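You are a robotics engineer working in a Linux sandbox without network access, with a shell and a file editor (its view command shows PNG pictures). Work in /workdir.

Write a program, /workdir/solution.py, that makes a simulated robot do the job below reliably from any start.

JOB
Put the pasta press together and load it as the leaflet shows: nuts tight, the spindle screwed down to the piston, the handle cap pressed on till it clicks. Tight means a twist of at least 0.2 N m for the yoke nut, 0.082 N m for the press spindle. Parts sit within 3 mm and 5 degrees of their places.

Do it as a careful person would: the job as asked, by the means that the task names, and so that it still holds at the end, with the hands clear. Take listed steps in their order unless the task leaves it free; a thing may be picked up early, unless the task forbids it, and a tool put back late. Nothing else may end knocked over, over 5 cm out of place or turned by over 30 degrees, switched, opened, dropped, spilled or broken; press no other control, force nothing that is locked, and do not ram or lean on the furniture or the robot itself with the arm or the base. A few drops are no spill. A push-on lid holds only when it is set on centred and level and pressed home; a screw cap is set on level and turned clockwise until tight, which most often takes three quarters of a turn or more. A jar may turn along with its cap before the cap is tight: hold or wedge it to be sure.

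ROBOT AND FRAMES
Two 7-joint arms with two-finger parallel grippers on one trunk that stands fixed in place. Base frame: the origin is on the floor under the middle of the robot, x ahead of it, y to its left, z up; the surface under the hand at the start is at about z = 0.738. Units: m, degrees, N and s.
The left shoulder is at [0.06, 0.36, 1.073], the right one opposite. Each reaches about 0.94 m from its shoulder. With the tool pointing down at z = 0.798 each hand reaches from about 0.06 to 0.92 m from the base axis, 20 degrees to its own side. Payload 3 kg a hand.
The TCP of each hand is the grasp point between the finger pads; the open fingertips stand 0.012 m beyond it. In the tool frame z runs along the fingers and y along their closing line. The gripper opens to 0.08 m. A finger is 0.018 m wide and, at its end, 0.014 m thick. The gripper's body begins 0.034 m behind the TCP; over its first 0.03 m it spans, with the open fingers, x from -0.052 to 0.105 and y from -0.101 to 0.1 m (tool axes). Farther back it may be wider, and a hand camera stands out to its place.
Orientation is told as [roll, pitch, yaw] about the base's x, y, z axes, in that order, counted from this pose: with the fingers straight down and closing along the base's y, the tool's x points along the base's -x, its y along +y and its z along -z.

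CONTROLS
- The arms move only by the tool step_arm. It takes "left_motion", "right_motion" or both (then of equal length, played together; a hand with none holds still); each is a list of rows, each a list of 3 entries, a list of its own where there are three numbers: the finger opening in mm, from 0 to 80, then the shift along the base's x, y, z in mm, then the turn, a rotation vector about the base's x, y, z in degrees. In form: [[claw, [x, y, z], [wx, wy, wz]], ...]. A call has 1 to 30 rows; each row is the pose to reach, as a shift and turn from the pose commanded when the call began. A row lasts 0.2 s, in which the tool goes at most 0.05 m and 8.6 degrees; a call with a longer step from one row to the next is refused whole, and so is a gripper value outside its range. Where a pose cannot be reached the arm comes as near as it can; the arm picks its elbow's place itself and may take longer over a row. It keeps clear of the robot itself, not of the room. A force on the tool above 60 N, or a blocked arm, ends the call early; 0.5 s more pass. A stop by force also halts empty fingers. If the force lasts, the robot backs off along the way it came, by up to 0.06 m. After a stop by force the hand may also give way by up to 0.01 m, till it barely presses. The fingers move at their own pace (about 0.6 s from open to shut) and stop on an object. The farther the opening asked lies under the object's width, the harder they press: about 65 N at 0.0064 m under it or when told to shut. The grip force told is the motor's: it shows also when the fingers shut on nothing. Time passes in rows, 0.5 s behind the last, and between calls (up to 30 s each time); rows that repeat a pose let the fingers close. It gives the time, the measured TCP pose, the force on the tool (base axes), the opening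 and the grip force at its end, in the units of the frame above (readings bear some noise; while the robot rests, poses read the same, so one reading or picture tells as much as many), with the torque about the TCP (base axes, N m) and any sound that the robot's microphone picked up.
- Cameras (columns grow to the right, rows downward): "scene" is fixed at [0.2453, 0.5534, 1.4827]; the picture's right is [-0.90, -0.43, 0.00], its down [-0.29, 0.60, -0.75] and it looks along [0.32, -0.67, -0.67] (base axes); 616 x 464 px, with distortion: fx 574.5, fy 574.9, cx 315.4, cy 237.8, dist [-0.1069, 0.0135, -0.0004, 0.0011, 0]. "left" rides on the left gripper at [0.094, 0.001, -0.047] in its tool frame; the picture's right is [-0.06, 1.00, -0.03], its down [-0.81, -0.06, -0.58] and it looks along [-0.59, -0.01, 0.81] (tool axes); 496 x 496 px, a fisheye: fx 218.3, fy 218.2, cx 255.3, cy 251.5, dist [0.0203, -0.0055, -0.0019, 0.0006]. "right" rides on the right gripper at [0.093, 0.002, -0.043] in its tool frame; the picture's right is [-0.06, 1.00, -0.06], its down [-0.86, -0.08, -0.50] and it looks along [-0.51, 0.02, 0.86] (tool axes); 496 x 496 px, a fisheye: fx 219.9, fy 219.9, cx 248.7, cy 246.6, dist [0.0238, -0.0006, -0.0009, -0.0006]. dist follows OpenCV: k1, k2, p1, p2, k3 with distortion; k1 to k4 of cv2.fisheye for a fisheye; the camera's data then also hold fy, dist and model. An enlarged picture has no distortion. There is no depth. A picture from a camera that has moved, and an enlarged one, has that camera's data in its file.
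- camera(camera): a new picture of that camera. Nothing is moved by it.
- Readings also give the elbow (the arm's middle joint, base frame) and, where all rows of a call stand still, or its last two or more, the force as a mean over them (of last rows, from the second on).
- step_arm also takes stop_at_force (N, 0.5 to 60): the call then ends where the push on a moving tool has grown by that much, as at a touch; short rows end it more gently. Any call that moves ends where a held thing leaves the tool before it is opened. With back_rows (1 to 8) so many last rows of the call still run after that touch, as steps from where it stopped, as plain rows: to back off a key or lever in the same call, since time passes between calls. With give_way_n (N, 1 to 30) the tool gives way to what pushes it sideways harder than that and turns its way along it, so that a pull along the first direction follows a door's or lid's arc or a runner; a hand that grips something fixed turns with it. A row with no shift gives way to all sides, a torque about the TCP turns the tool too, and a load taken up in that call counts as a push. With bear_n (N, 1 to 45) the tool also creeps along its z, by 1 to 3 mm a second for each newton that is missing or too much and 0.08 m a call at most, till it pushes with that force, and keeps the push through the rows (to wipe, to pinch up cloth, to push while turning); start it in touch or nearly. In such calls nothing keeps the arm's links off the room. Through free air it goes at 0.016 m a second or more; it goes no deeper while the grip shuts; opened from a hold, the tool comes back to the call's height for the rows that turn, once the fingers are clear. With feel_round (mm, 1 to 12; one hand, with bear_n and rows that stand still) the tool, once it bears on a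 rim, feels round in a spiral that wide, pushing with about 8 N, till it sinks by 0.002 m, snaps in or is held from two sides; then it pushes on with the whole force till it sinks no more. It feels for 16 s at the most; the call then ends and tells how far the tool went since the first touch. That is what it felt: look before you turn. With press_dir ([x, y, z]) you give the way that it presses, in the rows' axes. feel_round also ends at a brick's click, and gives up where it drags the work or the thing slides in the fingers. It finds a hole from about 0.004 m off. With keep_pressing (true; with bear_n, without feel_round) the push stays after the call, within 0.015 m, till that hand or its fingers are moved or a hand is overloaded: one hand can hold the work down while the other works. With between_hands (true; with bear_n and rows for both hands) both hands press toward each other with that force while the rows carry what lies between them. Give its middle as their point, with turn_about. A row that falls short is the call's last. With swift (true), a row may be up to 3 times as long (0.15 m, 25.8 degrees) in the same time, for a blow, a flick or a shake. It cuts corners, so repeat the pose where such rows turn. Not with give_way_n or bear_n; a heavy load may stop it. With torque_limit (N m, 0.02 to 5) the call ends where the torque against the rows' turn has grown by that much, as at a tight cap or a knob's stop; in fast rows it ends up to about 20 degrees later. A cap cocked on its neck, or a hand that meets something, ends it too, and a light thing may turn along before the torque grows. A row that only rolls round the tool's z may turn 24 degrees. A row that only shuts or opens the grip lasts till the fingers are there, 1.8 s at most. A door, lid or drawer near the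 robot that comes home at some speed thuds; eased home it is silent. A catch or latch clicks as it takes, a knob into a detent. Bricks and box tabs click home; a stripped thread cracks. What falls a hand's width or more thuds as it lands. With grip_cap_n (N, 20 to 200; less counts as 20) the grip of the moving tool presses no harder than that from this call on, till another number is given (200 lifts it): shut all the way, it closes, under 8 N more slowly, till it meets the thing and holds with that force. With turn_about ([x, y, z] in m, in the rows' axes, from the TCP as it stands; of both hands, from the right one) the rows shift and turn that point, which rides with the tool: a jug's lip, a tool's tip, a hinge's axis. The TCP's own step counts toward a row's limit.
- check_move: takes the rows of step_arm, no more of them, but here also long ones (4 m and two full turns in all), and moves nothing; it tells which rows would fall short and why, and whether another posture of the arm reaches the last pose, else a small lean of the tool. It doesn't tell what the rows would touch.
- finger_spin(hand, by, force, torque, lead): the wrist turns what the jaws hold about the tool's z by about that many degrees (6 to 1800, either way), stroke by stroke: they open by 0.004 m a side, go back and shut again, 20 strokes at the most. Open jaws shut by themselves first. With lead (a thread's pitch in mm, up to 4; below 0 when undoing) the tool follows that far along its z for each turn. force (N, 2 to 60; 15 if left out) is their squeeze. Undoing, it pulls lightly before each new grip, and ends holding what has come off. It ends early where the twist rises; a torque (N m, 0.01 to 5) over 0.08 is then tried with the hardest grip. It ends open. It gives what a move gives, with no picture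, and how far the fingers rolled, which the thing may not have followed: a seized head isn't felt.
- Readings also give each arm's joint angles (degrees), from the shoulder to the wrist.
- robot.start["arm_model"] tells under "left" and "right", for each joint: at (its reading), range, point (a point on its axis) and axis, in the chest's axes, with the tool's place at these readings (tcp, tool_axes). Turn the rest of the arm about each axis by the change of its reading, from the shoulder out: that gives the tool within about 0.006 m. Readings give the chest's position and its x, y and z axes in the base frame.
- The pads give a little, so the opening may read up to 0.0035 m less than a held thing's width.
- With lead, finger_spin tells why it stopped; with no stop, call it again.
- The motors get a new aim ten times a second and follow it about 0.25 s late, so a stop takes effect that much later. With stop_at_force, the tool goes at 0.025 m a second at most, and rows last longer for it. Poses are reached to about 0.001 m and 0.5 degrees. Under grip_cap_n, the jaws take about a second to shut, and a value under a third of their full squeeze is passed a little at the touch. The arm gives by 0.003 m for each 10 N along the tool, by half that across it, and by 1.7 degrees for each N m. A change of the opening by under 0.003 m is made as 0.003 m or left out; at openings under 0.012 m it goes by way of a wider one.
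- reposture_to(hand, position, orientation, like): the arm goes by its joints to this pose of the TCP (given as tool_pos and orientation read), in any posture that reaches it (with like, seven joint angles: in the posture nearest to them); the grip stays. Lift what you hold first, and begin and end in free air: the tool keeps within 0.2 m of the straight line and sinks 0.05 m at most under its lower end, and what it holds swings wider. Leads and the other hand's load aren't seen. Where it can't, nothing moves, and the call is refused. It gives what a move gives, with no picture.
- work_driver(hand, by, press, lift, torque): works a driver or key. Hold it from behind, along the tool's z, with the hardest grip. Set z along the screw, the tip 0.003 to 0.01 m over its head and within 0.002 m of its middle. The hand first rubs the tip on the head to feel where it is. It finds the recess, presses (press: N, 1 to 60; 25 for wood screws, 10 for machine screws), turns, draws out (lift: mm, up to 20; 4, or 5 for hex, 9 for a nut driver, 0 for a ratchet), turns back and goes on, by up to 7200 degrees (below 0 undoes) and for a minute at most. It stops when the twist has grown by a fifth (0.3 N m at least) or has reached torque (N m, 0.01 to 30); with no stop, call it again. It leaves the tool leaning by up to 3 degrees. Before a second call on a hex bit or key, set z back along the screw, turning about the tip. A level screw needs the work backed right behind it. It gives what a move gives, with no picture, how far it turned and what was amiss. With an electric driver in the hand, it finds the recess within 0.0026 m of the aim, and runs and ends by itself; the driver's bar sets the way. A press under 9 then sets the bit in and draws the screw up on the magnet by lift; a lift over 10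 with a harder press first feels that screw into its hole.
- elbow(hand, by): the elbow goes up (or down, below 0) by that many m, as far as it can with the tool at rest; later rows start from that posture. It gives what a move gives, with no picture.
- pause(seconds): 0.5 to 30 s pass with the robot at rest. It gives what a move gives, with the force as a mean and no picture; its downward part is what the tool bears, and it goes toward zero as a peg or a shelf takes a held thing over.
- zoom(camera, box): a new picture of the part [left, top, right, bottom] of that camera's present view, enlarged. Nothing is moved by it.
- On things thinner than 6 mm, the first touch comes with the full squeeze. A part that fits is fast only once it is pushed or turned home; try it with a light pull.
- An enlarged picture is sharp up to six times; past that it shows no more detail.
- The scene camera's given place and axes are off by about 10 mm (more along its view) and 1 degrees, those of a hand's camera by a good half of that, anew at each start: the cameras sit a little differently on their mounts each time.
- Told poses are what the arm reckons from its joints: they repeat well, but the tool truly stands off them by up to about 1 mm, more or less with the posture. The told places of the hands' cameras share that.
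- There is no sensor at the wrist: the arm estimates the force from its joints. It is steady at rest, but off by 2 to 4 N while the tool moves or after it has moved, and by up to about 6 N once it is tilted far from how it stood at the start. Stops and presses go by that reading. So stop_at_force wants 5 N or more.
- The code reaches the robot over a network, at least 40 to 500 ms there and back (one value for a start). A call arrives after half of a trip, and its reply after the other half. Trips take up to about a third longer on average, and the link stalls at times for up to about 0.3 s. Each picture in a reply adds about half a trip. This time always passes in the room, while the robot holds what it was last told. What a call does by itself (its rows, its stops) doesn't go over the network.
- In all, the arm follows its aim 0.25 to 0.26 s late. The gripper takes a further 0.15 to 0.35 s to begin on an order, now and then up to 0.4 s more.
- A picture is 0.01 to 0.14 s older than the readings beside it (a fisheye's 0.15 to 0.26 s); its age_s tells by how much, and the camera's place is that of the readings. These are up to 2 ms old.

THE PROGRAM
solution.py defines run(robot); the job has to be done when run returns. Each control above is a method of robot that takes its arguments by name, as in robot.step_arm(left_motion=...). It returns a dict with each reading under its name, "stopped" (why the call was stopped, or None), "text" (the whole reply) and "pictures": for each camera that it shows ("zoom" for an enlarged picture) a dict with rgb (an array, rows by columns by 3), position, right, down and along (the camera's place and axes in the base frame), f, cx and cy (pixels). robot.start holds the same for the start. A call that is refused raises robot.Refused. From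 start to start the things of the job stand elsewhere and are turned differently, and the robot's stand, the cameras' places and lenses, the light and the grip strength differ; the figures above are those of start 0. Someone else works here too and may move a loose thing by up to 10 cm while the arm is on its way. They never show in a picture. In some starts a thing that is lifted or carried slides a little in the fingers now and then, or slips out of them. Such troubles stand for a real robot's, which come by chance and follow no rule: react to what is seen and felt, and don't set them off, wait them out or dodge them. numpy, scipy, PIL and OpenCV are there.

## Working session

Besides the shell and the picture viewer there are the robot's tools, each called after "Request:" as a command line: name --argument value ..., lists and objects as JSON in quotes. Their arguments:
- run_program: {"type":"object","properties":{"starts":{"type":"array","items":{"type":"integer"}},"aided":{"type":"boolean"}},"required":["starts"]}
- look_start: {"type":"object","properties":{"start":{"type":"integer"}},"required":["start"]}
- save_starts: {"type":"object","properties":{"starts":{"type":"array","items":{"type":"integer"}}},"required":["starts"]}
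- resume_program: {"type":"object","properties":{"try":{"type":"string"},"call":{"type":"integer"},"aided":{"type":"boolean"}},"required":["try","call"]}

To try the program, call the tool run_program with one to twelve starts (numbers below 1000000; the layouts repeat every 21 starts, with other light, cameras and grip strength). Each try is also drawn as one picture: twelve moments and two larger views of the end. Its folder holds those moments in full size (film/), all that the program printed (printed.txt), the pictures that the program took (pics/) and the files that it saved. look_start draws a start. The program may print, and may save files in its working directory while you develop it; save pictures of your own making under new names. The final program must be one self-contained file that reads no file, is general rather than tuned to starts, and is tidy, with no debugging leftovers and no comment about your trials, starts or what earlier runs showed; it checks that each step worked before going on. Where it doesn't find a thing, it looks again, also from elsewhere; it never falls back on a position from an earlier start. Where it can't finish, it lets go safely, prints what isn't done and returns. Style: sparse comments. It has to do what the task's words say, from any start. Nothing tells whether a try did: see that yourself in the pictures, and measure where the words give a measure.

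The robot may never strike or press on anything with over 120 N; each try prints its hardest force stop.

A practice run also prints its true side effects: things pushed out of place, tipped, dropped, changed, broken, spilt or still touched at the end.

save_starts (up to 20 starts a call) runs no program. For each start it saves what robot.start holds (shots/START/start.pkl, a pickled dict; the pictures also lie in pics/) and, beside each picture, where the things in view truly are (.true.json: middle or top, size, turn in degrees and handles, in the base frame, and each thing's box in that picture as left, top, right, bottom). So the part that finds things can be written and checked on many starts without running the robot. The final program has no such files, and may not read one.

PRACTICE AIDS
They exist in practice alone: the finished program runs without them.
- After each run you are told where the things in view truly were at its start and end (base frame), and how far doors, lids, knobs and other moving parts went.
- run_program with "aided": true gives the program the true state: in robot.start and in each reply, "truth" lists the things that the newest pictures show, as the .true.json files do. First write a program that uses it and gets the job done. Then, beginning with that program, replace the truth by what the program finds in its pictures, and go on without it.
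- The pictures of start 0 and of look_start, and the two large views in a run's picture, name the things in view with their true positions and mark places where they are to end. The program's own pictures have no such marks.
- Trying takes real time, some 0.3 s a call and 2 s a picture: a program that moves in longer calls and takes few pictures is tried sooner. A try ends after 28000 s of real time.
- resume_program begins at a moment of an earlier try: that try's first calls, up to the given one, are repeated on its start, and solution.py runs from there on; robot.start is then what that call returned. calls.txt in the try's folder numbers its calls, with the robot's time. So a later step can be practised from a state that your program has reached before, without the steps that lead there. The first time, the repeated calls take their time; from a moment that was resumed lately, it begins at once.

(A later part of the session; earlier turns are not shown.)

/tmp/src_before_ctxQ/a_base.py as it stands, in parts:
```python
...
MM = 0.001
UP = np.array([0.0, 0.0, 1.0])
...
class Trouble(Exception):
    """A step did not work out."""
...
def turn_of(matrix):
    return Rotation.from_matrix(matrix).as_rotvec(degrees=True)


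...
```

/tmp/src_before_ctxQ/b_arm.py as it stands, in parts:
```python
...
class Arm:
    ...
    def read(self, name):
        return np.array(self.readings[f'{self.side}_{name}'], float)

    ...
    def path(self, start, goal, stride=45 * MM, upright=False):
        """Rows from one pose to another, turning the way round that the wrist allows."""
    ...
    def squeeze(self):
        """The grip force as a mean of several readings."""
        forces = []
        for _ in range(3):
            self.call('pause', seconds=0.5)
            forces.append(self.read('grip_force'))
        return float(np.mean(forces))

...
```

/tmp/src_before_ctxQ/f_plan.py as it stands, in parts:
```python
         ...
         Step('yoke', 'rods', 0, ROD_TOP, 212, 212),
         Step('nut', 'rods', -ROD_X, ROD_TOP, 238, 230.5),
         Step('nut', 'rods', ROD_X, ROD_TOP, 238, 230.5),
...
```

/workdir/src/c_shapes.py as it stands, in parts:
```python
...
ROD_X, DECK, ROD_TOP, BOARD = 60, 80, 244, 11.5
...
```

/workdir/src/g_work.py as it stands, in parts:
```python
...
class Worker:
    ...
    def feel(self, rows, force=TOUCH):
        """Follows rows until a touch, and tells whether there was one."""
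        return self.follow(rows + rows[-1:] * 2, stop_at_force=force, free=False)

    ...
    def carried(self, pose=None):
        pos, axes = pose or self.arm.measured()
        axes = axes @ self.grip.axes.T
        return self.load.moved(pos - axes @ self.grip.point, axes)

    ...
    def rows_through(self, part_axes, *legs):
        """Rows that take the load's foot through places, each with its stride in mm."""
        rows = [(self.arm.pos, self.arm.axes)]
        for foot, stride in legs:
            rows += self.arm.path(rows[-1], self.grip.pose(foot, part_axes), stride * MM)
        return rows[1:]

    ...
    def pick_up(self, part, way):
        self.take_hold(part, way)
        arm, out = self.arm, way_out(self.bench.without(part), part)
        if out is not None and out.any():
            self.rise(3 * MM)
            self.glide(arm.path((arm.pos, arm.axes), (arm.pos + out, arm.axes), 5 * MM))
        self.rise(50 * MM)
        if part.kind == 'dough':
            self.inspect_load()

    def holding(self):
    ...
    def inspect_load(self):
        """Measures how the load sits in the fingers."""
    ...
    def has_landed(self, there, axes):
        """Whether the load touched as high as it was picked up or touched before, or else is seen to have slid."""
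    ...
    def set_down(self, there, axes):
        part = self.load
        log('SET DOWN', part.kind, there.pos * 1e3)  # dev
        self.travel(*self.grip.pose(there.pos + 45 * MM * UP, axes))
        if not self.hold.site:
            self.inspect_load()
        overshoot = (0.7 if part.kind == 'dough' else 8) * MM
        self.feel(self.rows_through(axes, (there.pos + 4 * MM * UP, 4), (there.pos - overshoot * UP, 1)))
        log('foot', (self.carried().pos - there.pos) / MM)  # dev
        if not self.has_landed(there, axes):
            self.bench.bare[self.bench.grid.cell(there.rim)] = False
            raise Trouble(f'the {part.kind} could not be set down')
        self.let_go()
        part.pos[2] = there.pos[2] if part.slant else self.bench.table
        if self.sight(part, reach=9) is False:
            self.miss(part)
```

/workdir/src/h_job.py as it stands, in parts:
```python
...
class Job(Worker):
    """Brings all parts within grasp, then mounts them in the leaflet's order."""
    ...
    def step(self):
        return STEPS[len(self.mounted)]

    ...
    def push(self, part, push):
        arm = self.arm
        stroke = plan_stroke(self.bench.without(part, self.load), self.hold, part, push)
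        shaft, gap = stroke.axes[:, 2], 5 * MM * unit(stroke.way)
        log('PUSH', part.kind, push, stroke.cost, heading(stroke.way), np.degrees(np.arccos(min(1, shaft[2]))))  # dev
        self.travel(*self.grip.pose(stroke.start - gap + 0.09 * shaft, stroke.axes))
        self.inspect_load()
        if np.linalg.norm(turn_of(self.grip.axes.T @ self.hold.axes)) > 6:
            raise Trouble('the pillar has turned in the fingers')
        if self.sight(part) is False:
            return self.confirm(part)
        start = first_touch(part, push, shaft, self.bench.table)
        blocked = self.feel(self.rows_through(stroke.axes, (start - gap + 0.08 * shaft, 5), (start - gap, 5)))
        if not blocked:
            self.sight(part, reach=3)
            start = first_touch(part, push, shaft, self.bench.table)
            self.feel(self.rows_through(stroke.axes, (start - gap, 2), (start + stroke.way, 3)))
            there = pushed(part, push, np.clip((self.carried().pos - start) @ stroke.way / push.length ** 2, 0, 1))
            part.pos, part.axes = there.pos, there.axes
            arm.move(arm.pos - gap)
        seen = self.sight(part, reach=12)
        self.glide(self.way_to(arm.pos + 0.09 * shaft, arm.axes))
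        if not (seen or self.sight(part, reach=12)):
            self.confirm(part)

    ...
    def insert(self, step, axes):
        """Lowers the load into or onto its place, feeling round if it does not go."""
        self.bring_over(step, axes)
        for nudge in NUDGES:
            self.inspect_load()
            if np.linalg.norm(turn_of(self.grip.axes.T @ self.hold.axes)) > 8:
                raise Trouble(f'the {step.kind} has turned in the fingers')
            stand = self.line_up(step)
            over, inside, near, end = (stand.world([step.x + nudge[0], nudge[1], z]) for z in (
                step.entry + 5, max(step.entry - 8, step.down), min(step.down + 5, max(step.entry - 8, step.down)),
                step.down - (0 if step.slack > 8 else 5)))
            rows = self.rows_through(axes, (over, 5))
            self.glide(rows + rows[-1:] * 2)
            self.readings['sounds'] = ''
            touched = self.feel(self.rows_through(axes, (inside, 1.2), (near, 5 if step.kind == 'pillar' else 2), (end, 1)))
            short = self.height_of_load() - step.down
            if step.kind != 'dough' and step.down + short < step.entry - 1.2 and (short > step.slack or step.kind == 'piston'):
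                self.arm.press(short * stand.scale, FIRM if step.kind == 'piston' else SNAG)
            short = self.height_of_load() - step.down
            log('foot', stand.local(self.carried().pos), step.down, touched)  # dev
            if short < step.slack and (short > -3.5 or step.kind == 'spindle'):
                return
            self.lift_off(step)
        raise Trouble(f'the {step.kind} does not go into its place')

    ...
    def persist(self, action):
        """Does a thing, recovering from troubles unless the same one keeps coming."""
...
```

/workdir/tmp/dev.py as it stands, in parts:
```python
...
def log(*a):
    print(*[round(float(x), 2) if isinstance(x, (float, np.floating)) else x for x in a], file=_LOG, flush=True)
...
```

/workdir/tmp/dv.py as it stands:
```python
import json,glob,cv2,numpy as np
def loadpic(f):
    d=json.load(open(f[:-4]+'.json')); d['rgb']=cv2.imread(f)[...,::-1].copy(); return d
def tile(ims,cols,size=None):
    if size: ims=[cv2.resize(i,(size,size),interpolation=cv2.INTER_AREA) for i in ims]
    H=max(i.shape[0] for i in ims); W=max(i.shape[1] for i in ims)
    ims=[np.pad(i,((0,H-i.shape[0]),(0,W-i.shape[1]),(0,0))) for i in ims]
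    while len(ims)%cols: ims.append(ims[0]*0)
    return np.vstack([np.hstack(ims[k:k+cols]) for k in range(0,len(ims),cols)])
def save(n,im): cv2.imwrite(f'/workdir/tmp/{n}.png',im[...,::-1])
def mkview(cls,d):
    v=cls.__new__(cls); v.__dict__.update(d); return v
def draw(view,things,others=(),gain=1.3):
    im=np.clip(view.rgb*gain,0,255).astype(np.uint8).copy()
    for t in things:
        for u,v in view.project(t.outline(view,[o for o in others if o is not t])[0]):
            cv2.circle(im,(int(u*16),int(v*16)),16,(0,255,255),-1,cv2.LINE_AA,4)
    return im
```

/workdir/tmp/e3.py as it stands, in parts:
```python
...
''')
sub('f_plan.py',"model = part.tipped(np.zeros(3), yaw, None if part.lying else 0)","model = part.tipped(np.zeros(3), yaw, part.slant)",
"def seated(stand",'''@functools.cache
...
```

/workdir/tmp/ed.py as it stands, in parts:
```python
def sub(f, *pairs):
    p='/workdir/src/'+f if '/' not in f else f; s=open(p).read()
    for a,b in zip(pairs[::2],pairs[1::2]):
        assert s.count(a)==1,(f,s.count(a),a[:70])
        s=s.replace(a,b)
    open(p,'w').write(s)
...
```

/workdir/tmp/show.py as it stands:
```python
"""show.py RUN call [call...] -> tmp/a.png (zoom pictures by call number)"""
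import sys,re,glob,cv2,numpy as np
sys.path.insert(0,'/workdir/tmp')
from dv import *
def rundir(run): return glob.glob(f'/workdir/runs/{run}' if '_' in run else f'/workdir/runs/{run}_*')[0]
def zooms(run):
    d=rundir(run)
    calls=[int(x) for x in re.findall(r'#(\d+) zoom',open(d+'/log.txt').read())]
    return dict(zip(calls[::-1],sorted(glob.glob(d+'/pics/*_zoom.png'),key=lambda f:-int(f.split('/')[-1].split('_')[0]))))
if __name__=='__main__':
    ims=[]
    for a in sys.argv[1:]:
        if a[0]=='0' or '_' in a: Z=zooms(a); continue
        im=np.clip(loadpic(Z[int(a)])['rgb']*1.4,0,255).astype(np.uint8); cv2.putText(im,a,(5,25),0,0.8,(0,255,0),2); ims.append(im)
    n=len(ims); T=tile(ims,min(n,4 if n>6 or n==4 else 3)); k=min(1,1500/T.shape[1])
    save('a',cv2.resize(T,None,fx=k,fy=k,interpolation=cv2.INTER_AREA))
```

```bash
cd /workdir && grep -h "'LEFT" runs/0[3-5]*/log.txt | grep ' c0 ' | sed -E 's/.* o ([0-9.]+) g ([0-9.]+).*/\1 \2/' | sort -k2 -n | awk '{printf "%s/%s ", $1,$2}'; echo; python - <<'E'
import re,glob
# cases where the opening changed by >4 mm while gripping hard and still open > 3 mm
for f in sorted(glob.glob('/workdir/runs/0[2-5]*/log.txt')):
    w=None; kind=None
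    for l in open(f):
        if l.startswith('PICK'): kind=l.split()[1]; w=None
        m=re.match(r'opening ([\d.]+)',l)
        if m: w=float(m[1])
        m=re.match(r'  #(\d+) .* c0 .* o ([\d.]+) g ([\d.]+)',l)
        if m and w and abs(float(m[2])-w)>3 and float(m[2])>2 and float(m[3])>5:
            print(f.split('/')[-2],kind,m[1],w,m[2],m[3]); w=None
E
```

```text
0.7/0.0 13.0/0.0 16.6/0.0 2.6/0.0 20.0/0.0 34.4/0.0 35.5/0.0 11.5/0.1 17.1/0.1 20.1/0.1 22.6/0.1 24.4/0.1 24.8/0.1 26.9/0.1 28.9/0.1 32.5/0.1 34.7/0.1 38.4/0.1 9.0/0.1 0.0/21.2 0.0/22.4 0.0/22.8 0.0/23.1 0.0/23.9 0.0/24.1 0.0/24.3 0.0/24.7 0.0/25.1 0.0/25.1 0.0/25.2 0.0/25.6 0.0/26.0 0.0/26.4 0.0/27.0 0.0/27.8 0.0/27.8 0.0/28.2 0.0/28.5 0.0/28.9 0.0/29.8 0.0/32.3 0.0/32.4 0.0/33.0 0.0/33.3 0.0/33.6 0.0/33.8 0.0/33.9 0.0/34.0 0.0/36.2 0.0/36.7 0.0/36.7 0.0/37.2 0.0/37.4 0.0/38.5 0.0/40.5 0.0/41.5 0.0/41.7 0.0/43.7 0.0/44.1 0.0/44.3 0.0/44.9 0.0/45.0 0.0/48.7 0.0/50.5 0.0/51.3 0.0/51.5 11.4/57.2 
021_start4 None 188 38.1 16.3 44.3
021_start4 None 234 16.3 34.4 44.0
021_start4 None 255 34.4 25.9 43.9
023_start4 None 347 13.7 20.0 43.2
049_start57 spindle 694 26.3 11.4 57.2
050_start96 spindle 656 25.9 10.7 32.0
```

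```bash
cd /workdir && N=26 W=150 tmp/lg 049_start57 686 712; C=900 tmp/ev 049_start57 694 800
```

```text
 #686 t1564 l reposture_to -> [519.3 25.7 1149.7] F [2.3 0. -0.3] o 45.8 g 0.0
 #687 t1566 l 8r c80 [0.1 0.1 -251.4] -> [519.6 25.9 898.3] F [1.9 -1. -0.2] o 79.7 g 0.1
sight spindle [-0.42 1.07] 0.0 0.34 1.0
 #691 t1570 l 4r c43 [-0.4 1. 0.1] -> [519.2 26.8 898.5] F [2.3 -0.6 -0.3] o 43.7 g 0.1
 #692 t1574 l 15r c43 [-0. 0. -63.8] S10 -> [519.4 27. 834.7] F [1.6 -1.3 0.3] o 43.7 g 0.1
 #693 t1576 l 5r c0 [0. 0. 0.] -> [519.4 27. 834.8] F [1.9 -1.6 0.1] o 26.3 g 57.5
opening 26.3 27.23
 #694 t1578 l 13r c0 [0. 0. 50.] S18 -> [519.3 27.1 858.7] F [0.1 -1.8 -1.6] o 11.4 g 57.2 {'stopped': 'LEFT row 6 '}
TROUBLE <run_path>.Trouble: a part slipped out of the fingers
CHECKPOINT trouble694 call 694
 #695 t1582 l 15r c0 [0. 0. 60.] S18 -> [519.7 27.2 918.9] F [1.7 -1. -1.8] o 11.4 g 57.1
 #696 t1583 l 5r c0 [0. 0. 115.3] -> [518.5 26.8 1034.8] F [2.6 -1.4 -2. ] o 11.4 g 57.0
 #697 t1588 l 17r c0 [-17.8 -8.3 -0.4] -> [501. 18.6 1033.9] F [0.6 -0.2 -1.7] o 11.4 g 57.2
 #698 t1590 l reposture_to -> [500.8 18.6 1033.7] F [1.6 -1.1 -1.4] o 11.4 g 57.3
 #699 t1590 l 1r c0 [0. 0. 0.] -> [500.9 18.6 1033.7] F [1.6 -1.2 -1.3] o 11.4 g 56.8
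 #700 t1592 l 1r c80 [0. 0. 0.] -> [501. 18.5 1033.5] F [1. -1.4 0.7] o 80.0 g 0.1 {'heard': 'thud'}
 #703 t1595 l 1r c80 [0. 0. 0.1] -> [500.9 18.5 1033.6] F [0.9 -1.4 0.7] o 80.0 g 0.0
 #704 t1598 l 14r c80 [5.7 23.7 0.1] -> [506.8 42.2 1034.4] F [0.7 -1.3 0.4] o 80.0 g 0.0
 #705 t1600 l reposture_to -> [506.8 42.2 1034.3] F [0.7 -1.3 0.4] o 80.0 g 0.1
 #706 t1600 l 1r c80 [-0. 0. -0.1] -> [506.8 42.2 1034.3] F [0.7 -1.4 0.3] o 80.0 g 0.0
 #709 t1603 l 1r c80 [0. 0. 0.] -> [506.8 42.2 1034.3] F [0.8 -1.5 0.4] o 80.0 g 0.0
 #710 t1606 l 14r c80 [25.7 -0.4 -0. ] -> [532.3 42.3 1033.7] F [2.4 -1.5 0.7] o 80.0 g 0.0
 #711 t1608 l reposture_to -> [532.6 42.6 1033.7] F [2.1 -1.4 0.8] o 80.0 g 0.1
 #712 t1609 l 1r c80 [0. -0.1 -0. ] -> [532.3 42.3 1033.7] F [2.1 -1.7 0.7] o 80.0 g 0.0
TROUBLE a part slipped out of the fingers|stock spindle [-18.61 -8.23 -23.9 ] 1.17| poses [(0, 1.27), (84.5, 0.21), (84.5, 0.17), (84.5, 0.16)] leaning 0 1.31 [0.21 0.09 89.77] 0.07|FOUND spindle 0 [500.74 18.71 803.79] 0.0 1.15 1.27
PICK spindle 3.88 left 0 0 [500.74 18.71 743.99]|sight spindle [-0.36 0.03] 0.0 0.36 1.0|opening 26.1 27.23|in hand spindle [-0.32 0.13 0.25] -0.12 0.39 0|guide [0.01 -0.45 0.06] 0.0 0.59|square 44.16 0.42 -9.56|foot [0.43 0.28 218.9 ] 224 False|gauge spindle [0. 0.03 212.86] 212.9 0.3|gauge spindle [0.04 -0.13 206.79] 206.86 0.26|gauge spindle [0.02 -0.13 200.79] 200.79 0.27|gauge spindle [-0.08 -0.04 198.66] 198.5 0.32|gauge spindle [-0.08 -0.09 198.74] 198.5 0.36|square ends 13.14 0.55
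PICK handle 7.57 left 0 0 [470.66 190.8 743.99]|sight handle [-0.43 -0.2 ] -0.12 0.57 0.96|opening 23.5 23.34
```

```bash
cd /workdir && rm -rf /tmp/src_before_ctxR && cp -r src /tmp/src_before_ctxR && cat tmp/ed.py | head -30; sed -n '/def resumed/,/^def [a-z_]*(/p' tmp/dev.py | head -50; grep -n "self.width" src/g_work.py src/h_job.py
```

```text
def sub(f, *pairs):
    p='/workdir/src/'+f if '/' not in f else f; s=open(p).read()
    for a,b in zip(pairs[::2],pairs[1::2]):
        assert s.count(a)==1,(f,s.count(a),a[:70])
        s=s.replace(a,b)
    open(p,'w').write(s)
def between(f, start, end, new):
    p='/workdir/src/'+f; s=open(p).read()
    assert s.count(start)==1,(f,s.count(start),start)
    i=s.index(start); j=s.index(end,i+1) if end else len(s)
    open(p,'w').write(s[:i]+new+s[j:])
def resumed(job, robot):
    return thaw(RESUME, robot.r) if RESUME else job
def final_look(job):
src/g_work.py:23:        self.load = self.hold = self.grip = self.width = None
src/g_work.py:292:        self.width = arm.read('opening')
src/g_work.py:293:        if not (hold.width - 5 * MM if part.upright or part.slant else 6 * MM) < self.width < hold.width + 2.5 * MM + doubt:
src/g_work.py:313:        return abs(arm.read('opening') - self.width) < 6 * MM and (arm.read('grip_force') > 1 or arm.squeeze() > 0.45)
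```

```bash
cd /workdir && python - <<'E'
import sys; sys.path.insert(0,'tmp')
from ed import *
sub('g_work.py',
"""        return abs(arm.read('opening') - self.width) < 6 * MM and (arm.read('grip_force') > 1 or arm.squeeze() > 0.45)
""","""        return (arm.read('grip_force') > 1 or arm.squeeze() > 0.45) and arm.read('opening') > 2.5 * MM

    def has_shifted(self, angle=8):
        \"\"\"Whether the load has turned in the fingers, or slid to another of its widths.\"\"\"
        return (np.linalg.norm(turn_of(self.grip.axes.T @ self.hold.axes)) > angle
                or abs(self.arm.read('opening') - self.width) > 5 * MM)
""",
"""        if part.kind == 'dough':
            self.inspect_load()
""","""        if part.kind == 'dough' or self.has_shifted():
            self.inspect_load()
""")
sub('h_job.py',
"""        if np.linalg.norm(turn_of(self.grip.axes.T @ self.hold.axes)) > 6:
            raise Trouble('the pillar has turned in the fingers')
""","""        if self.has_shifted(6):
            raise Trouble('the pillar has shifted in the fingers')
""",
"""            if np.linalg.norm(turn_of(self.grip.axes.T @ self.hold.axes)) > 8:
                raise Trouble(f'the {step.kind} has turned in the fingers')
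""","""            if self.has_shifted():
                raise Trouble(f'the {step.kind} has shifted in the fingers')
""")
sub('f_plan.py',"-ROD_X, ROD_TOP, 238, 230.5)","-ROD_X, ROD_TOP, 238, 230.5, 3.5)"," ROD_X, ROD_TOP, 238, 230.5)"," ROD_X, ROD_TOP, 238, 230.5, 3.5)")
E
tmp/build 050_start96 trouble662; cat tmp/dev.py | sed -n '/def thaw/,/^def resumed/p'
```

```text
CHECKPOINT trouble662 call 662
def thaw(path, robot):
    import io
    class U(_pk.Unpickler):
        def persistent_load(self, i):
            if i == 'views':
                vs = _pk.load(open(_os.path.dirname(path) + '/views.pkl', 'rb')); out = [View.__new__(View) for _ in vs]
                for v, d in zip(out, vs): v.__dict__.update(d)
                return out
            return SHAPES[i[6:]] if i.startswith('shape:') else globals()[i]
    import zlib
    job = U(io.BytesIO(zlib.decompress(_pk.load(open(path, 'rb'))))).load()
    job.bench.clutter = job.bench.clutter.astype(np.float32) * 0.0005
    if not hasattr(job, 'width'): job.width = job.hold and job.hold.width
    if robot: job.arms[0].robot.__dict__.update(r=robot, start=robot.start)
    return job

_init = Worker.__init__
Worker.__init__ = lambda self, robot: None if RESUME else _init(self, robot)
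def resumed(job, robot):
```

```bash
cd /workdir && cat > tmp/x10.py <<'E'
_co = Job.carry_out
def _carry(self):
    self.persist(self.recover)
    _co(self)
Job.carry_out = _carry
E
tmp/build 050_start96 trouble662 tmp/x10.py
```

```text
CHECKPOINT trouble662 call 662
```

Request:
resume_program --try "050_start96" --call 662

```text
start 96: the program ran to its end; ended at 2164 s after 244 calls; force stops 0; side effects: none; picture: runs/051_start96/film.png
truly, at the start (base frame, m): bronze die middle [0.539, -0.097, 0.745], turned -106.0 degrees; press barrel middle [0.821, 0.301, 0.784], turned 100.0 degrees; roll of stiff dough middle [0.632, 0.141, 0.77], turned -98.0 degrees; press piston middle [0.597, 0.372, 0.755], turned 117.0 degrees; press pillar middle [0.887, 0.068, 0.811], turned 36.0 degrees; press pillar middle [0.87, 0.008, 0.811], turned 36.0 degrees; press yoke middle [0.595, 0.003, 0.75], turned -104.0 degrees; press handle middle [0.798, 0.517, 0.745], turned -3.0 degrees; yoke nut middle [0.478, 0.326, 0.745], turned 121.0 degrees; yoke nut middle [0.596, 0.234, 0.745], turned -56.0 degrees; press spindle middle [0.878, -0.045, 0.806], turned 90.0 degrees; handle cap middle [0.67, 0.203, 0.747], turned -167.0 degrees; sauce pot lid middle [0.527, 0.518, 0.751], turned -61.0 degrees; hard cheese cube middle [0.652, 0.536, 0.757], turned -86.0 degrees; hard cheese cube middle [0.65, 0.588, 0.757], turned -94.0 degrees; sauce pot middle [0.559, 0.626, 0.76], turned -71.0 degrees
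truly, at the end (base frame, m): bronze die middle [0.734, 0.199, 0.815], turned -13.0 degrees; press barrel middle [0.734, 0.199, 0.86], turned 73.0 degrees; roll of stiff dough middle [0.734, 0.198, 0.855], turned -133.0 degrees; press piston middle [0.735, 0.199, 0.906], turned 180.0 degrees; press pillar middle [0.722, 0.254, 0.875], turned 125.0 degrees; press pillar middle [0.746, 0.143, 0.875], turned 2.0 degrees; press yoke middle [0.734, 0.198, 0.949], turned -78.0 degrees; press handle middle [0.734, 0.198, 1.023], turned -59.0 degrees; yoke nut middle [0.721, 0.254, 0.961], turned 120.0 degrees; yoke nut middle [0.746, 0.144, 0.961], turned -76.0 degrees; press spindle middle [0.734, 0.198, 0.982], turned 120.0 degrees; handle cap middle [0.734, 0.198, 1.041], turned 70.0 degrees
The pasta press is put together and loaded.
```

```bash
cd /workdir && C=1500 tmp/ev 051_start96; tmp/build
```

```text
SET DOWN spindle [560. 179.46 737.62]|in hand spindle [6.98 -0.09 15.28] -0.02 0.26 3|foot [0.19 -0.22 -0.24]|in hand spindle [-40.73 -0.67 7.95] -22.03 0.3 10|TROUBLE the spindle could not be set down|SET DOWN spindle [520. 199.46 737.62]|in hand spindle [-0.56 -0.03 0.04] -0.1 0.26 0|foot [0.23 0.03 -7.91]|sight spindle [4.43 -2.07] 0.0 0.06 1.0|TROUBLE the spindle is not where it was| poses [(84.5, 0.82), (84.5, 0.47), (84.5, 0.29), (84.5, 0.26)] leaning 84.5 1.03 [-84.05 -0. 5.95] -1.31|FOUND spindle 84.5 [522.21 167.76 748.74] 91.94 0.81 0.82|RIGHTING spindle 5.96 0 inf
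PICK spindle 5.96 left 0 0 [524.15 110.46 743.22]|sight spindle [-0.44 0.41] 0.01 0.35 1.0|opening 25.2 25.85|SET DOWN spindle [520. 199.46 737.62]|in hand spindle [-0.06 -0.49 0.38] -0.33 0.52 0|foot [-0.02 -0.29 0.01]|sight spindle [-0.07 -0.27] 0.0 0.46 1.0| poses [(0, 1.44), (84.5, 0.23), (84.5, 0.22), (84.5, 0.19)] leaning 0 1.51 [0.03 -0.03 89.96] -0.28|FOUND spindle 0 [520.51 198.82 795.22] 109.81 1.01 1.44|STUCK []
PICK spindle 3.87 left 0 0 [520.51 198.82 737.62]|sight spindle [-0.57 0.4 ] 0.0 0.38 1.0|opening 25.5 26.22|in hand spindle [-0.6 -0.05 0.57] -0.24 0.39 0|guide [0.02 0.21 0.03] 0.0 0.55|foot [0.28 -0.29 224.69] 224 True|gauge spindle [-0.09 0.16 218.91] 218.69 0.27|gauge spindle [-0.04 0.08 212.87] 212.91 0.28|gauge spindle [-0.07 0.16 206.65] 206.87 0.28|gauge spindle [-0.03 0.04 200.65] 200.65 0.28|gauge spindle [-0.11 -0.05 198.84] 198.5 0.33|gauge spindle [-0.07 -0.07 198.6 ] 198.
```

```bash
cd /workdir && grep -n "LOOKS = " -A6 src/d_find.py; python - <<'E'
import re,glob
for f in sorted(glob.glob('/workdir/runs/04[0-9]*/log.txt')+glob.glob('/workdir/runs/05*/log.txt')):
    L=[l.rstrip() for l in open(f) if not l.startswith('  #') and not l.lstrip().startswith('TEXT')]
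    for i,l in enumerate(L):
        m=re.match(r'in hand (\w+) \[(.*)\] (\S+) (\S+) (\d+)',l)
        if m:
            v=[float(x) for x in m[2].split()]
            if max(map(abs,v))>3.5 or abs(float(m[3]))>4:
                nxt=[re.sub(' +',' ',x)[:44] for x in L[i+1:i+4] if re.match('foot|TROUBLE|in hand',x)][:2]
                print(f.split('/')[-2][1:].replace('start',''),m[1],[round(x) for x in v],round(float(m[3])),m[4],m[5],'|',' | '.join(nxt).replace('<run_path>.Trouble:',''))
E
```

```text
13:LOOKS = {
14-    'stand': Look([frame(159, 79, DECK, step=2), ring(25.2, DECK)], None, None, 0.4),
15-    'board': Look([frame(170, 60, BOARD, step=2)], None, None, 0.4),
16-    'die': Look([ring(23.5, 15.5)], spots(20.5, 16), (0.45, -0.45, -0.62), 0.5),
17-    'barrel': Look([ring(25, 100), ring(21, 100)], spots(25.5, 60), (0.16, -0.38, -0.5), 0.35),
18-    'dough': Look([ring(18.5, 68)], spots(9, 70), (0.23, -0.8, -0.3), 0.4),
19-    'piston': Look([ring(20, 37)], spots(10, 38), (0, 0, 0.17), 0.4),
42_0 yoke [5, 0, 2] 1 0.6 4 | in hand yoke [-2.57 -0.18 -0.17] -0.53 0.36  | foot [ 0.91 -0.32 9.5 ]
42_2 pillar [-14, 0, 3] -7 0.46 6 | TROUBLE  the pillar has t
42_2 pillar [4, 0, -1] 1 0.58 0 | foot [ 0.91 -0.41 -0.04]
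42_2 pillar [-13, 0, 3] -7 0.47 6 | TROUBLE  the pillar has t
42_2 die [-3, 0, 0] -5 0.61 6 | foot [-0.44 0.03 74.67] 74 True
42_22 nut [2, 0, 7] 1 0.55 1 | foot [-59.91 0.05 245.62] 238 True | in hand nut [ 0.08 -0. 0.32] 0.38 0.6 0
42_33 piston [0, 0, 5] 0 0.56 1 | foot [ 0.24 -0.54 160.4 ] 160.5 False
42_39 dough [-3, 0, -6] 0 0.29 4 | in hand dough [-0.03 0. -0.9 ] 0.26 0.33 0 | foot [ -0.08 -0.01 134.91] 135 False
45_12 dough [0, 0, 6] 0 0.33 1 | foot [0.33 0.17 0.9 ]
45_12 dough [0, 0, 6] 0 0.37 1 | foot [-0.02 -0.31 -0.82] | in hand dough [-0.28 -0. -0.31] -0.25 0.32 0
45_30 dough [-8, 0, 2] -7 0.29 6 | TROUBLE  a part slipped o
45_30 handle [-2, 0, 4] 0 0.49 1 | foot [ -0.44 -0.03 295.91] 296.5 True
45_9 dough [1, 0, 4] 0 0.43 1 | in hand dough [ 1.76 -0. 5.22] -0.08 0.31 1 | foot [ 0.11 -0.31 135.37] 135 False
45_9 dough [2, 0, 5] 0 0.31 1 | foot [ 0.11 -0.31 135.37] 135 False
45_9 piston [2, 0, 0] 6 0.5 5 | foot [ 0.13 0.47 160.76] 160.5 True
45_9 cap [2, 0, 1] 7 0.56 5 | foot [-0.39 -0.12 0.87]
47_44 spindle [-1, 0, 6] 0 0.41 1 | foot [ 0.46 0.58 -0.87] | in hand spindle [ 0.09 -0.05 -0.11] 0.02 0.3
47_44 pillar [-14, 0, 4] -7 0.29 6 | TROUBLE  the pillar has t
47_44 die [-2, 0, 5] -1 0.65 1 | foot [ 0.41 1.26 74.32] 74 True
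47_45 dough [-7, 0, 11] 1 0.37 2 | foot [ 0.66 -0.39 135.06] 135 False
47_45 handle [-1, 0, 5] 0 0.59 1 | 
47_51 pillar [-1, 0, 18] 0 0.56 3 | foot [-60.22 -1.23 91.97] 92 False
47_55 dough [-3, 0, -6] -1 0.3 4 | in hand dough [ 0.22 0. -0.74] 0.43 0.36 0 | foot [ 0.18 -0.01 134.94] 135 False
49_56 dough [3, 0, 6] 7 0.24 5 | in hand dough [ 0.13 0. -0.02] 0.01 0.21 0 | foot [ 0.33 -0.24 4.93]
49_62 pillar [4, 0, -1] 1 0.6 0 | foot [-0.02 -0.11 0.05]
49_62 dough [-14, 0, 0] -14 0.33 8 | in hand dough [-0.25 -0. 0.34] -0.24 0.3 0 | foot [ -0.11 -0.25 134.94] 135 False
49_62 piston [2, 0, 0] 5 0.51 5 | foot [ 0.75 -1.11 160.45] 160.5 True
50_65 pillar [-2, 0, -6] 0 0.53 4 | foot [1.02 0.02 6.12]
50_66 die [-3, 0, 0] -5 0.63 6 | foot [-0.45 0.27 74.49] 74 True
50_68 spindle [-1, 0, 5] 0 0.31 1 | foot [ 0.13 -0.07 -1.16]
50_74 dough [1, 0, 14] 1 0.26 2 | foot [ 0.77 0.15 135.07] 135 False
50_96 dough [-1, 0, 4] -1 0.31 1 | foot [ 0.19 -0.23 -0.2 ]
50_96 dough [0, 0, 9] 0 0.37 1 | foot [ -0.1 0.18 134.75] 135 False
51_96 spindle [7, 0, 15] 0 0.26 3 | foot [ 0.19 -0.22 -0.24] | in hand spindle [-40.73 -0.67 7.95] -22.03 0
51_96 spindle [-41, -1, 8] -22 0.3 10 | TROUBLE  the spindle coul
```

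```bash
cd /workdir && python - <<'E'
import sys; sys.path.insert(0,'tmp')
from ed import *
sub('g_work.py',
"""        self.feel(self.rows_through(axes, (there.pos + 4 * MM * UP, 4), (there.pos - overshoot * UP, 1)))
""","""        touched = self.feel(self.rows_through(axes, (there.pos + 4 * MM * UP, 4), (there.pos - overshoot * UP, 1)))
        as_foreseen = touched and abs(self.carried().pos[2] - there.pos[2]) < 2 * MM
""",
"""        if not self.has_landed(there, axes):
""","""        if not (as_foreseen or self.has_landed(there, axes)):
""")
E
cat > tmp/x10.py <<'E'
def _carry(self):
    self.persist(self.recover)
Job.carry_out = _carry
E
tmp/build 050_start96 trouble662 tmp/x10.py
```

```text
CHECKPOINT trouble662 call 662
```

Request:
resume_program --try "050_start96" --call 662

```text
start 96: the program ran to its end; ended at 1831 s after 126 calls; force stops 0; side effects: none; picture: runs/052_start96/film.png
truly, at the start (base frame, m): bronze die middle [0.539, -0.097, 0.745], turned -106.0 degrees; press barrel middle [0.821, 0.301, 0.784], turned 100.0 degrees; roll of stiff dough middle [0.632, 0.141, 0.77], turned -98.0 degrees; press piston middle [0.597, 0.372, 0.755], turned 117.0 degrees; press pillar middle [0.887, 0.068, 0.811], turned 36.0 degrees; press pillar middle [0.87, 0.008, 0.811], turned 36.0 degrees; press yoke middle [0.595, 0.003, 0.75], turned -104.0 degrees; press handle middle [0.798, 0.517, 0.745], turned -3.0 degrees; yoke nut middle [0.478, 0.326, 0.745], turned 121.0 degrees; yoke nut middle [0.596, 0.234, 0.745], turned -56.0 degrees; press spindle middle [0.878, -0.045, 0.806], turned 90.0 degrees; handle cap middle [0.67, 0.203, 0.747], turned -167.0 degrees; sauce pot lid middle [0.527, 0.518, 0.751],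 turned -61.0 degrees; hard cheese cube middle [0.652, 0.536, 0.757], turned -86.0 degrees; hard cheese cube middle [0.65, 0.588, 0.757], turned -94.0 degrees; sauce pot middle [0.559, 0.626, 0.76], turned -71.0 degrees
truly, at the end (base frame, m): press barrel middle [0.734, 0.199, 0.86], turned 73.0 degrees; press piston middle [0.735, 0.199, 0.906], turned 180.0 degrees; press pillar middle [0.722, 0.254, 0.875], turned 125.0 degrees; press pillar middle [0.746, 0.143, 0.875], turned 2.0 degrees; press yoke middle [0.734, 0.198, 0.949], turned -78.0 degrees; press handle middle [0.798, 0.517, 0.745], turned -3.0 degrees; yoke nut middle [0.721, 0.254, 0.961], turned 120.0 degrees; yoke nut middle [0.746, 0.144, 0.961], turned -76.0 degrees; press spindle middle [0.559, 0.179, 0.795], turned -157.0 degrees; handle cap middle [0.52, 0.06, 0.747], turned -2.0 degrees
The pasta press is put together and loaded.
```

```bash
cd /workdir && C=1500 tmp/ev 052_start96; N=14 W=150 tmp/lg 052_start96
```

```text
SET DOWN spindle [560. 179.46 737.62]|in hand spindle [7.4 0.06 15.1 ] 0.04 0.27 3|foot [0.09 0.03 -0.25]|sight spindle [1.37 6.42] 0.0 0.1 1.0|TROUBLE the spindle is not where it was| poses [(84.5, 0.97), (84.5, 0.4), (84.5, 0.32), (84.5, 0.28)] leaning 84.5 1.06 [-84.32 -0. 5.68] -0.79|FOUND spindle 84.5 [577.72 224.57 748.74] 68.48 0.72 0.97|RIGHTING spindle 12.17 0 inf
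PICK spindle 12.17 left 0 0 [556.69 171.24 743.22]|sight spindle [-0.05 0.42] 0.04 0.34 1.0|opening 13.7 14.42|SET DOWN spindle [560. 179.46 737.62]|in hand spindle [0.21 0.44 0.81] -0.16 0.48 0|foot [0.77 -0.39 -0. ]|sight spindle [-1.55 0.21] 0.0 0.52 1.0| poses [(0, 1.54), (84.5, 0.19), (84.5, 0.18), (84.5, 0.18)] leaning 0 1.64 [0.06 -0.09 89.89] -0.33|FOUND spindle 0 [559.66 178.92 795.22] 99.81 1.01 1.54
SET DOWN spindle [560. 179.46 737.62]
 #663 t1589 r 1r c0 [0. 0. 0.2] -> [559.8 176.3 873.2] F [0.1 -2.1 -1. ] o 10.7 g 32.5
 #664 t1590 r 2r c0 [-0.1 -0.3 0.1] -> [559.4 175.8 873.8] F [0.7 -1.2 -0.5] o 10.7 g 31.9
 #665 t1591 r 1r c0 [0. 0.1 -0.1] -> [559.4 175.9 873.8] F [0.8 -1.4 -0.4] o 10.7 g 31.9
in hand spindle [7.4 0.06 15.1 ] 0.04 0.27 3
 #669 t1599 r 22r c0 [0.2 0.3 -36.3] S7 -> [559.9 176.6 845. ] F [1.6 -0.5 0.6] o 10.7 g 32.3 TOUCH
foot [0.09 0.03 -0.25]
 #670 t1601 r 4r c42 [0. 0. 0.] -> [559.9 176.5 844.9] F [1.7 -0.2 0.1] o 42.5 g 0.0
 #671 t1604 r 10r c42 [0. 0. 37.6] S18 -> [559.5 176.4 882.8] F [1.6 -0.6 -2.1] o 42.5 g 0.0
sight spindle [1.37 6.42] 0.0 0.1 1.0
TROUBLE <run_path>.Trouble: the spindle is not where it was
CHECKPOINT trouble673 call 673
 #674 t1610 r 15r c42 [0. 0. 60.] S18 -> [559.1 176.3 942.6] F [1.8 -1.6 -2.2] o 42.5 g 0.1
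 #675 t1612 r 7r c42 [0. 0. 207.2] -> [559.7 175.9 1149.7] F [1.2 -0.1 -1.3] o 42.5 g 0.1
```

```bash
cd /workdir && python tmp/show.py 052_start96 667 668 673
```

```text
(no output)
```

View /workdir/tmp/a.png

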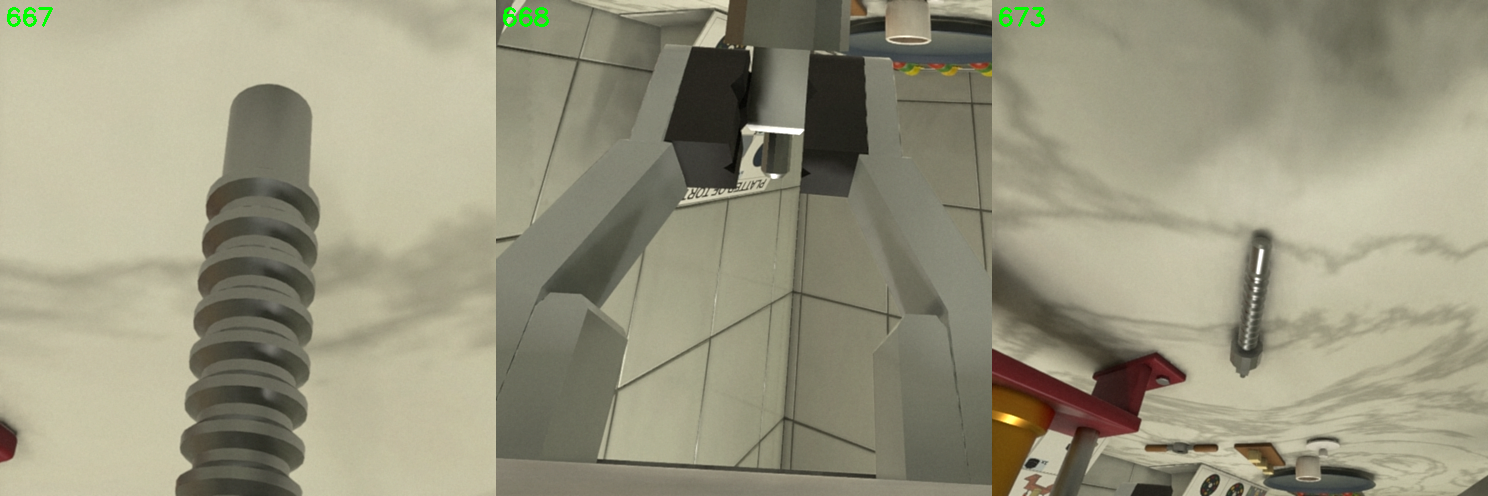

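```bash
cd /workdir && tmp/build && tail -3 solution.py
```

```text
        job.look_down(st.pos + [-0.2, 0, 0.33], attitude(0, (0, -25, 0)))
        cv2.imwrite('final.png', a.zoom(st.world([0, 0, 195]), 0.16).rgb[..., ::-1])
RESUME = None
```

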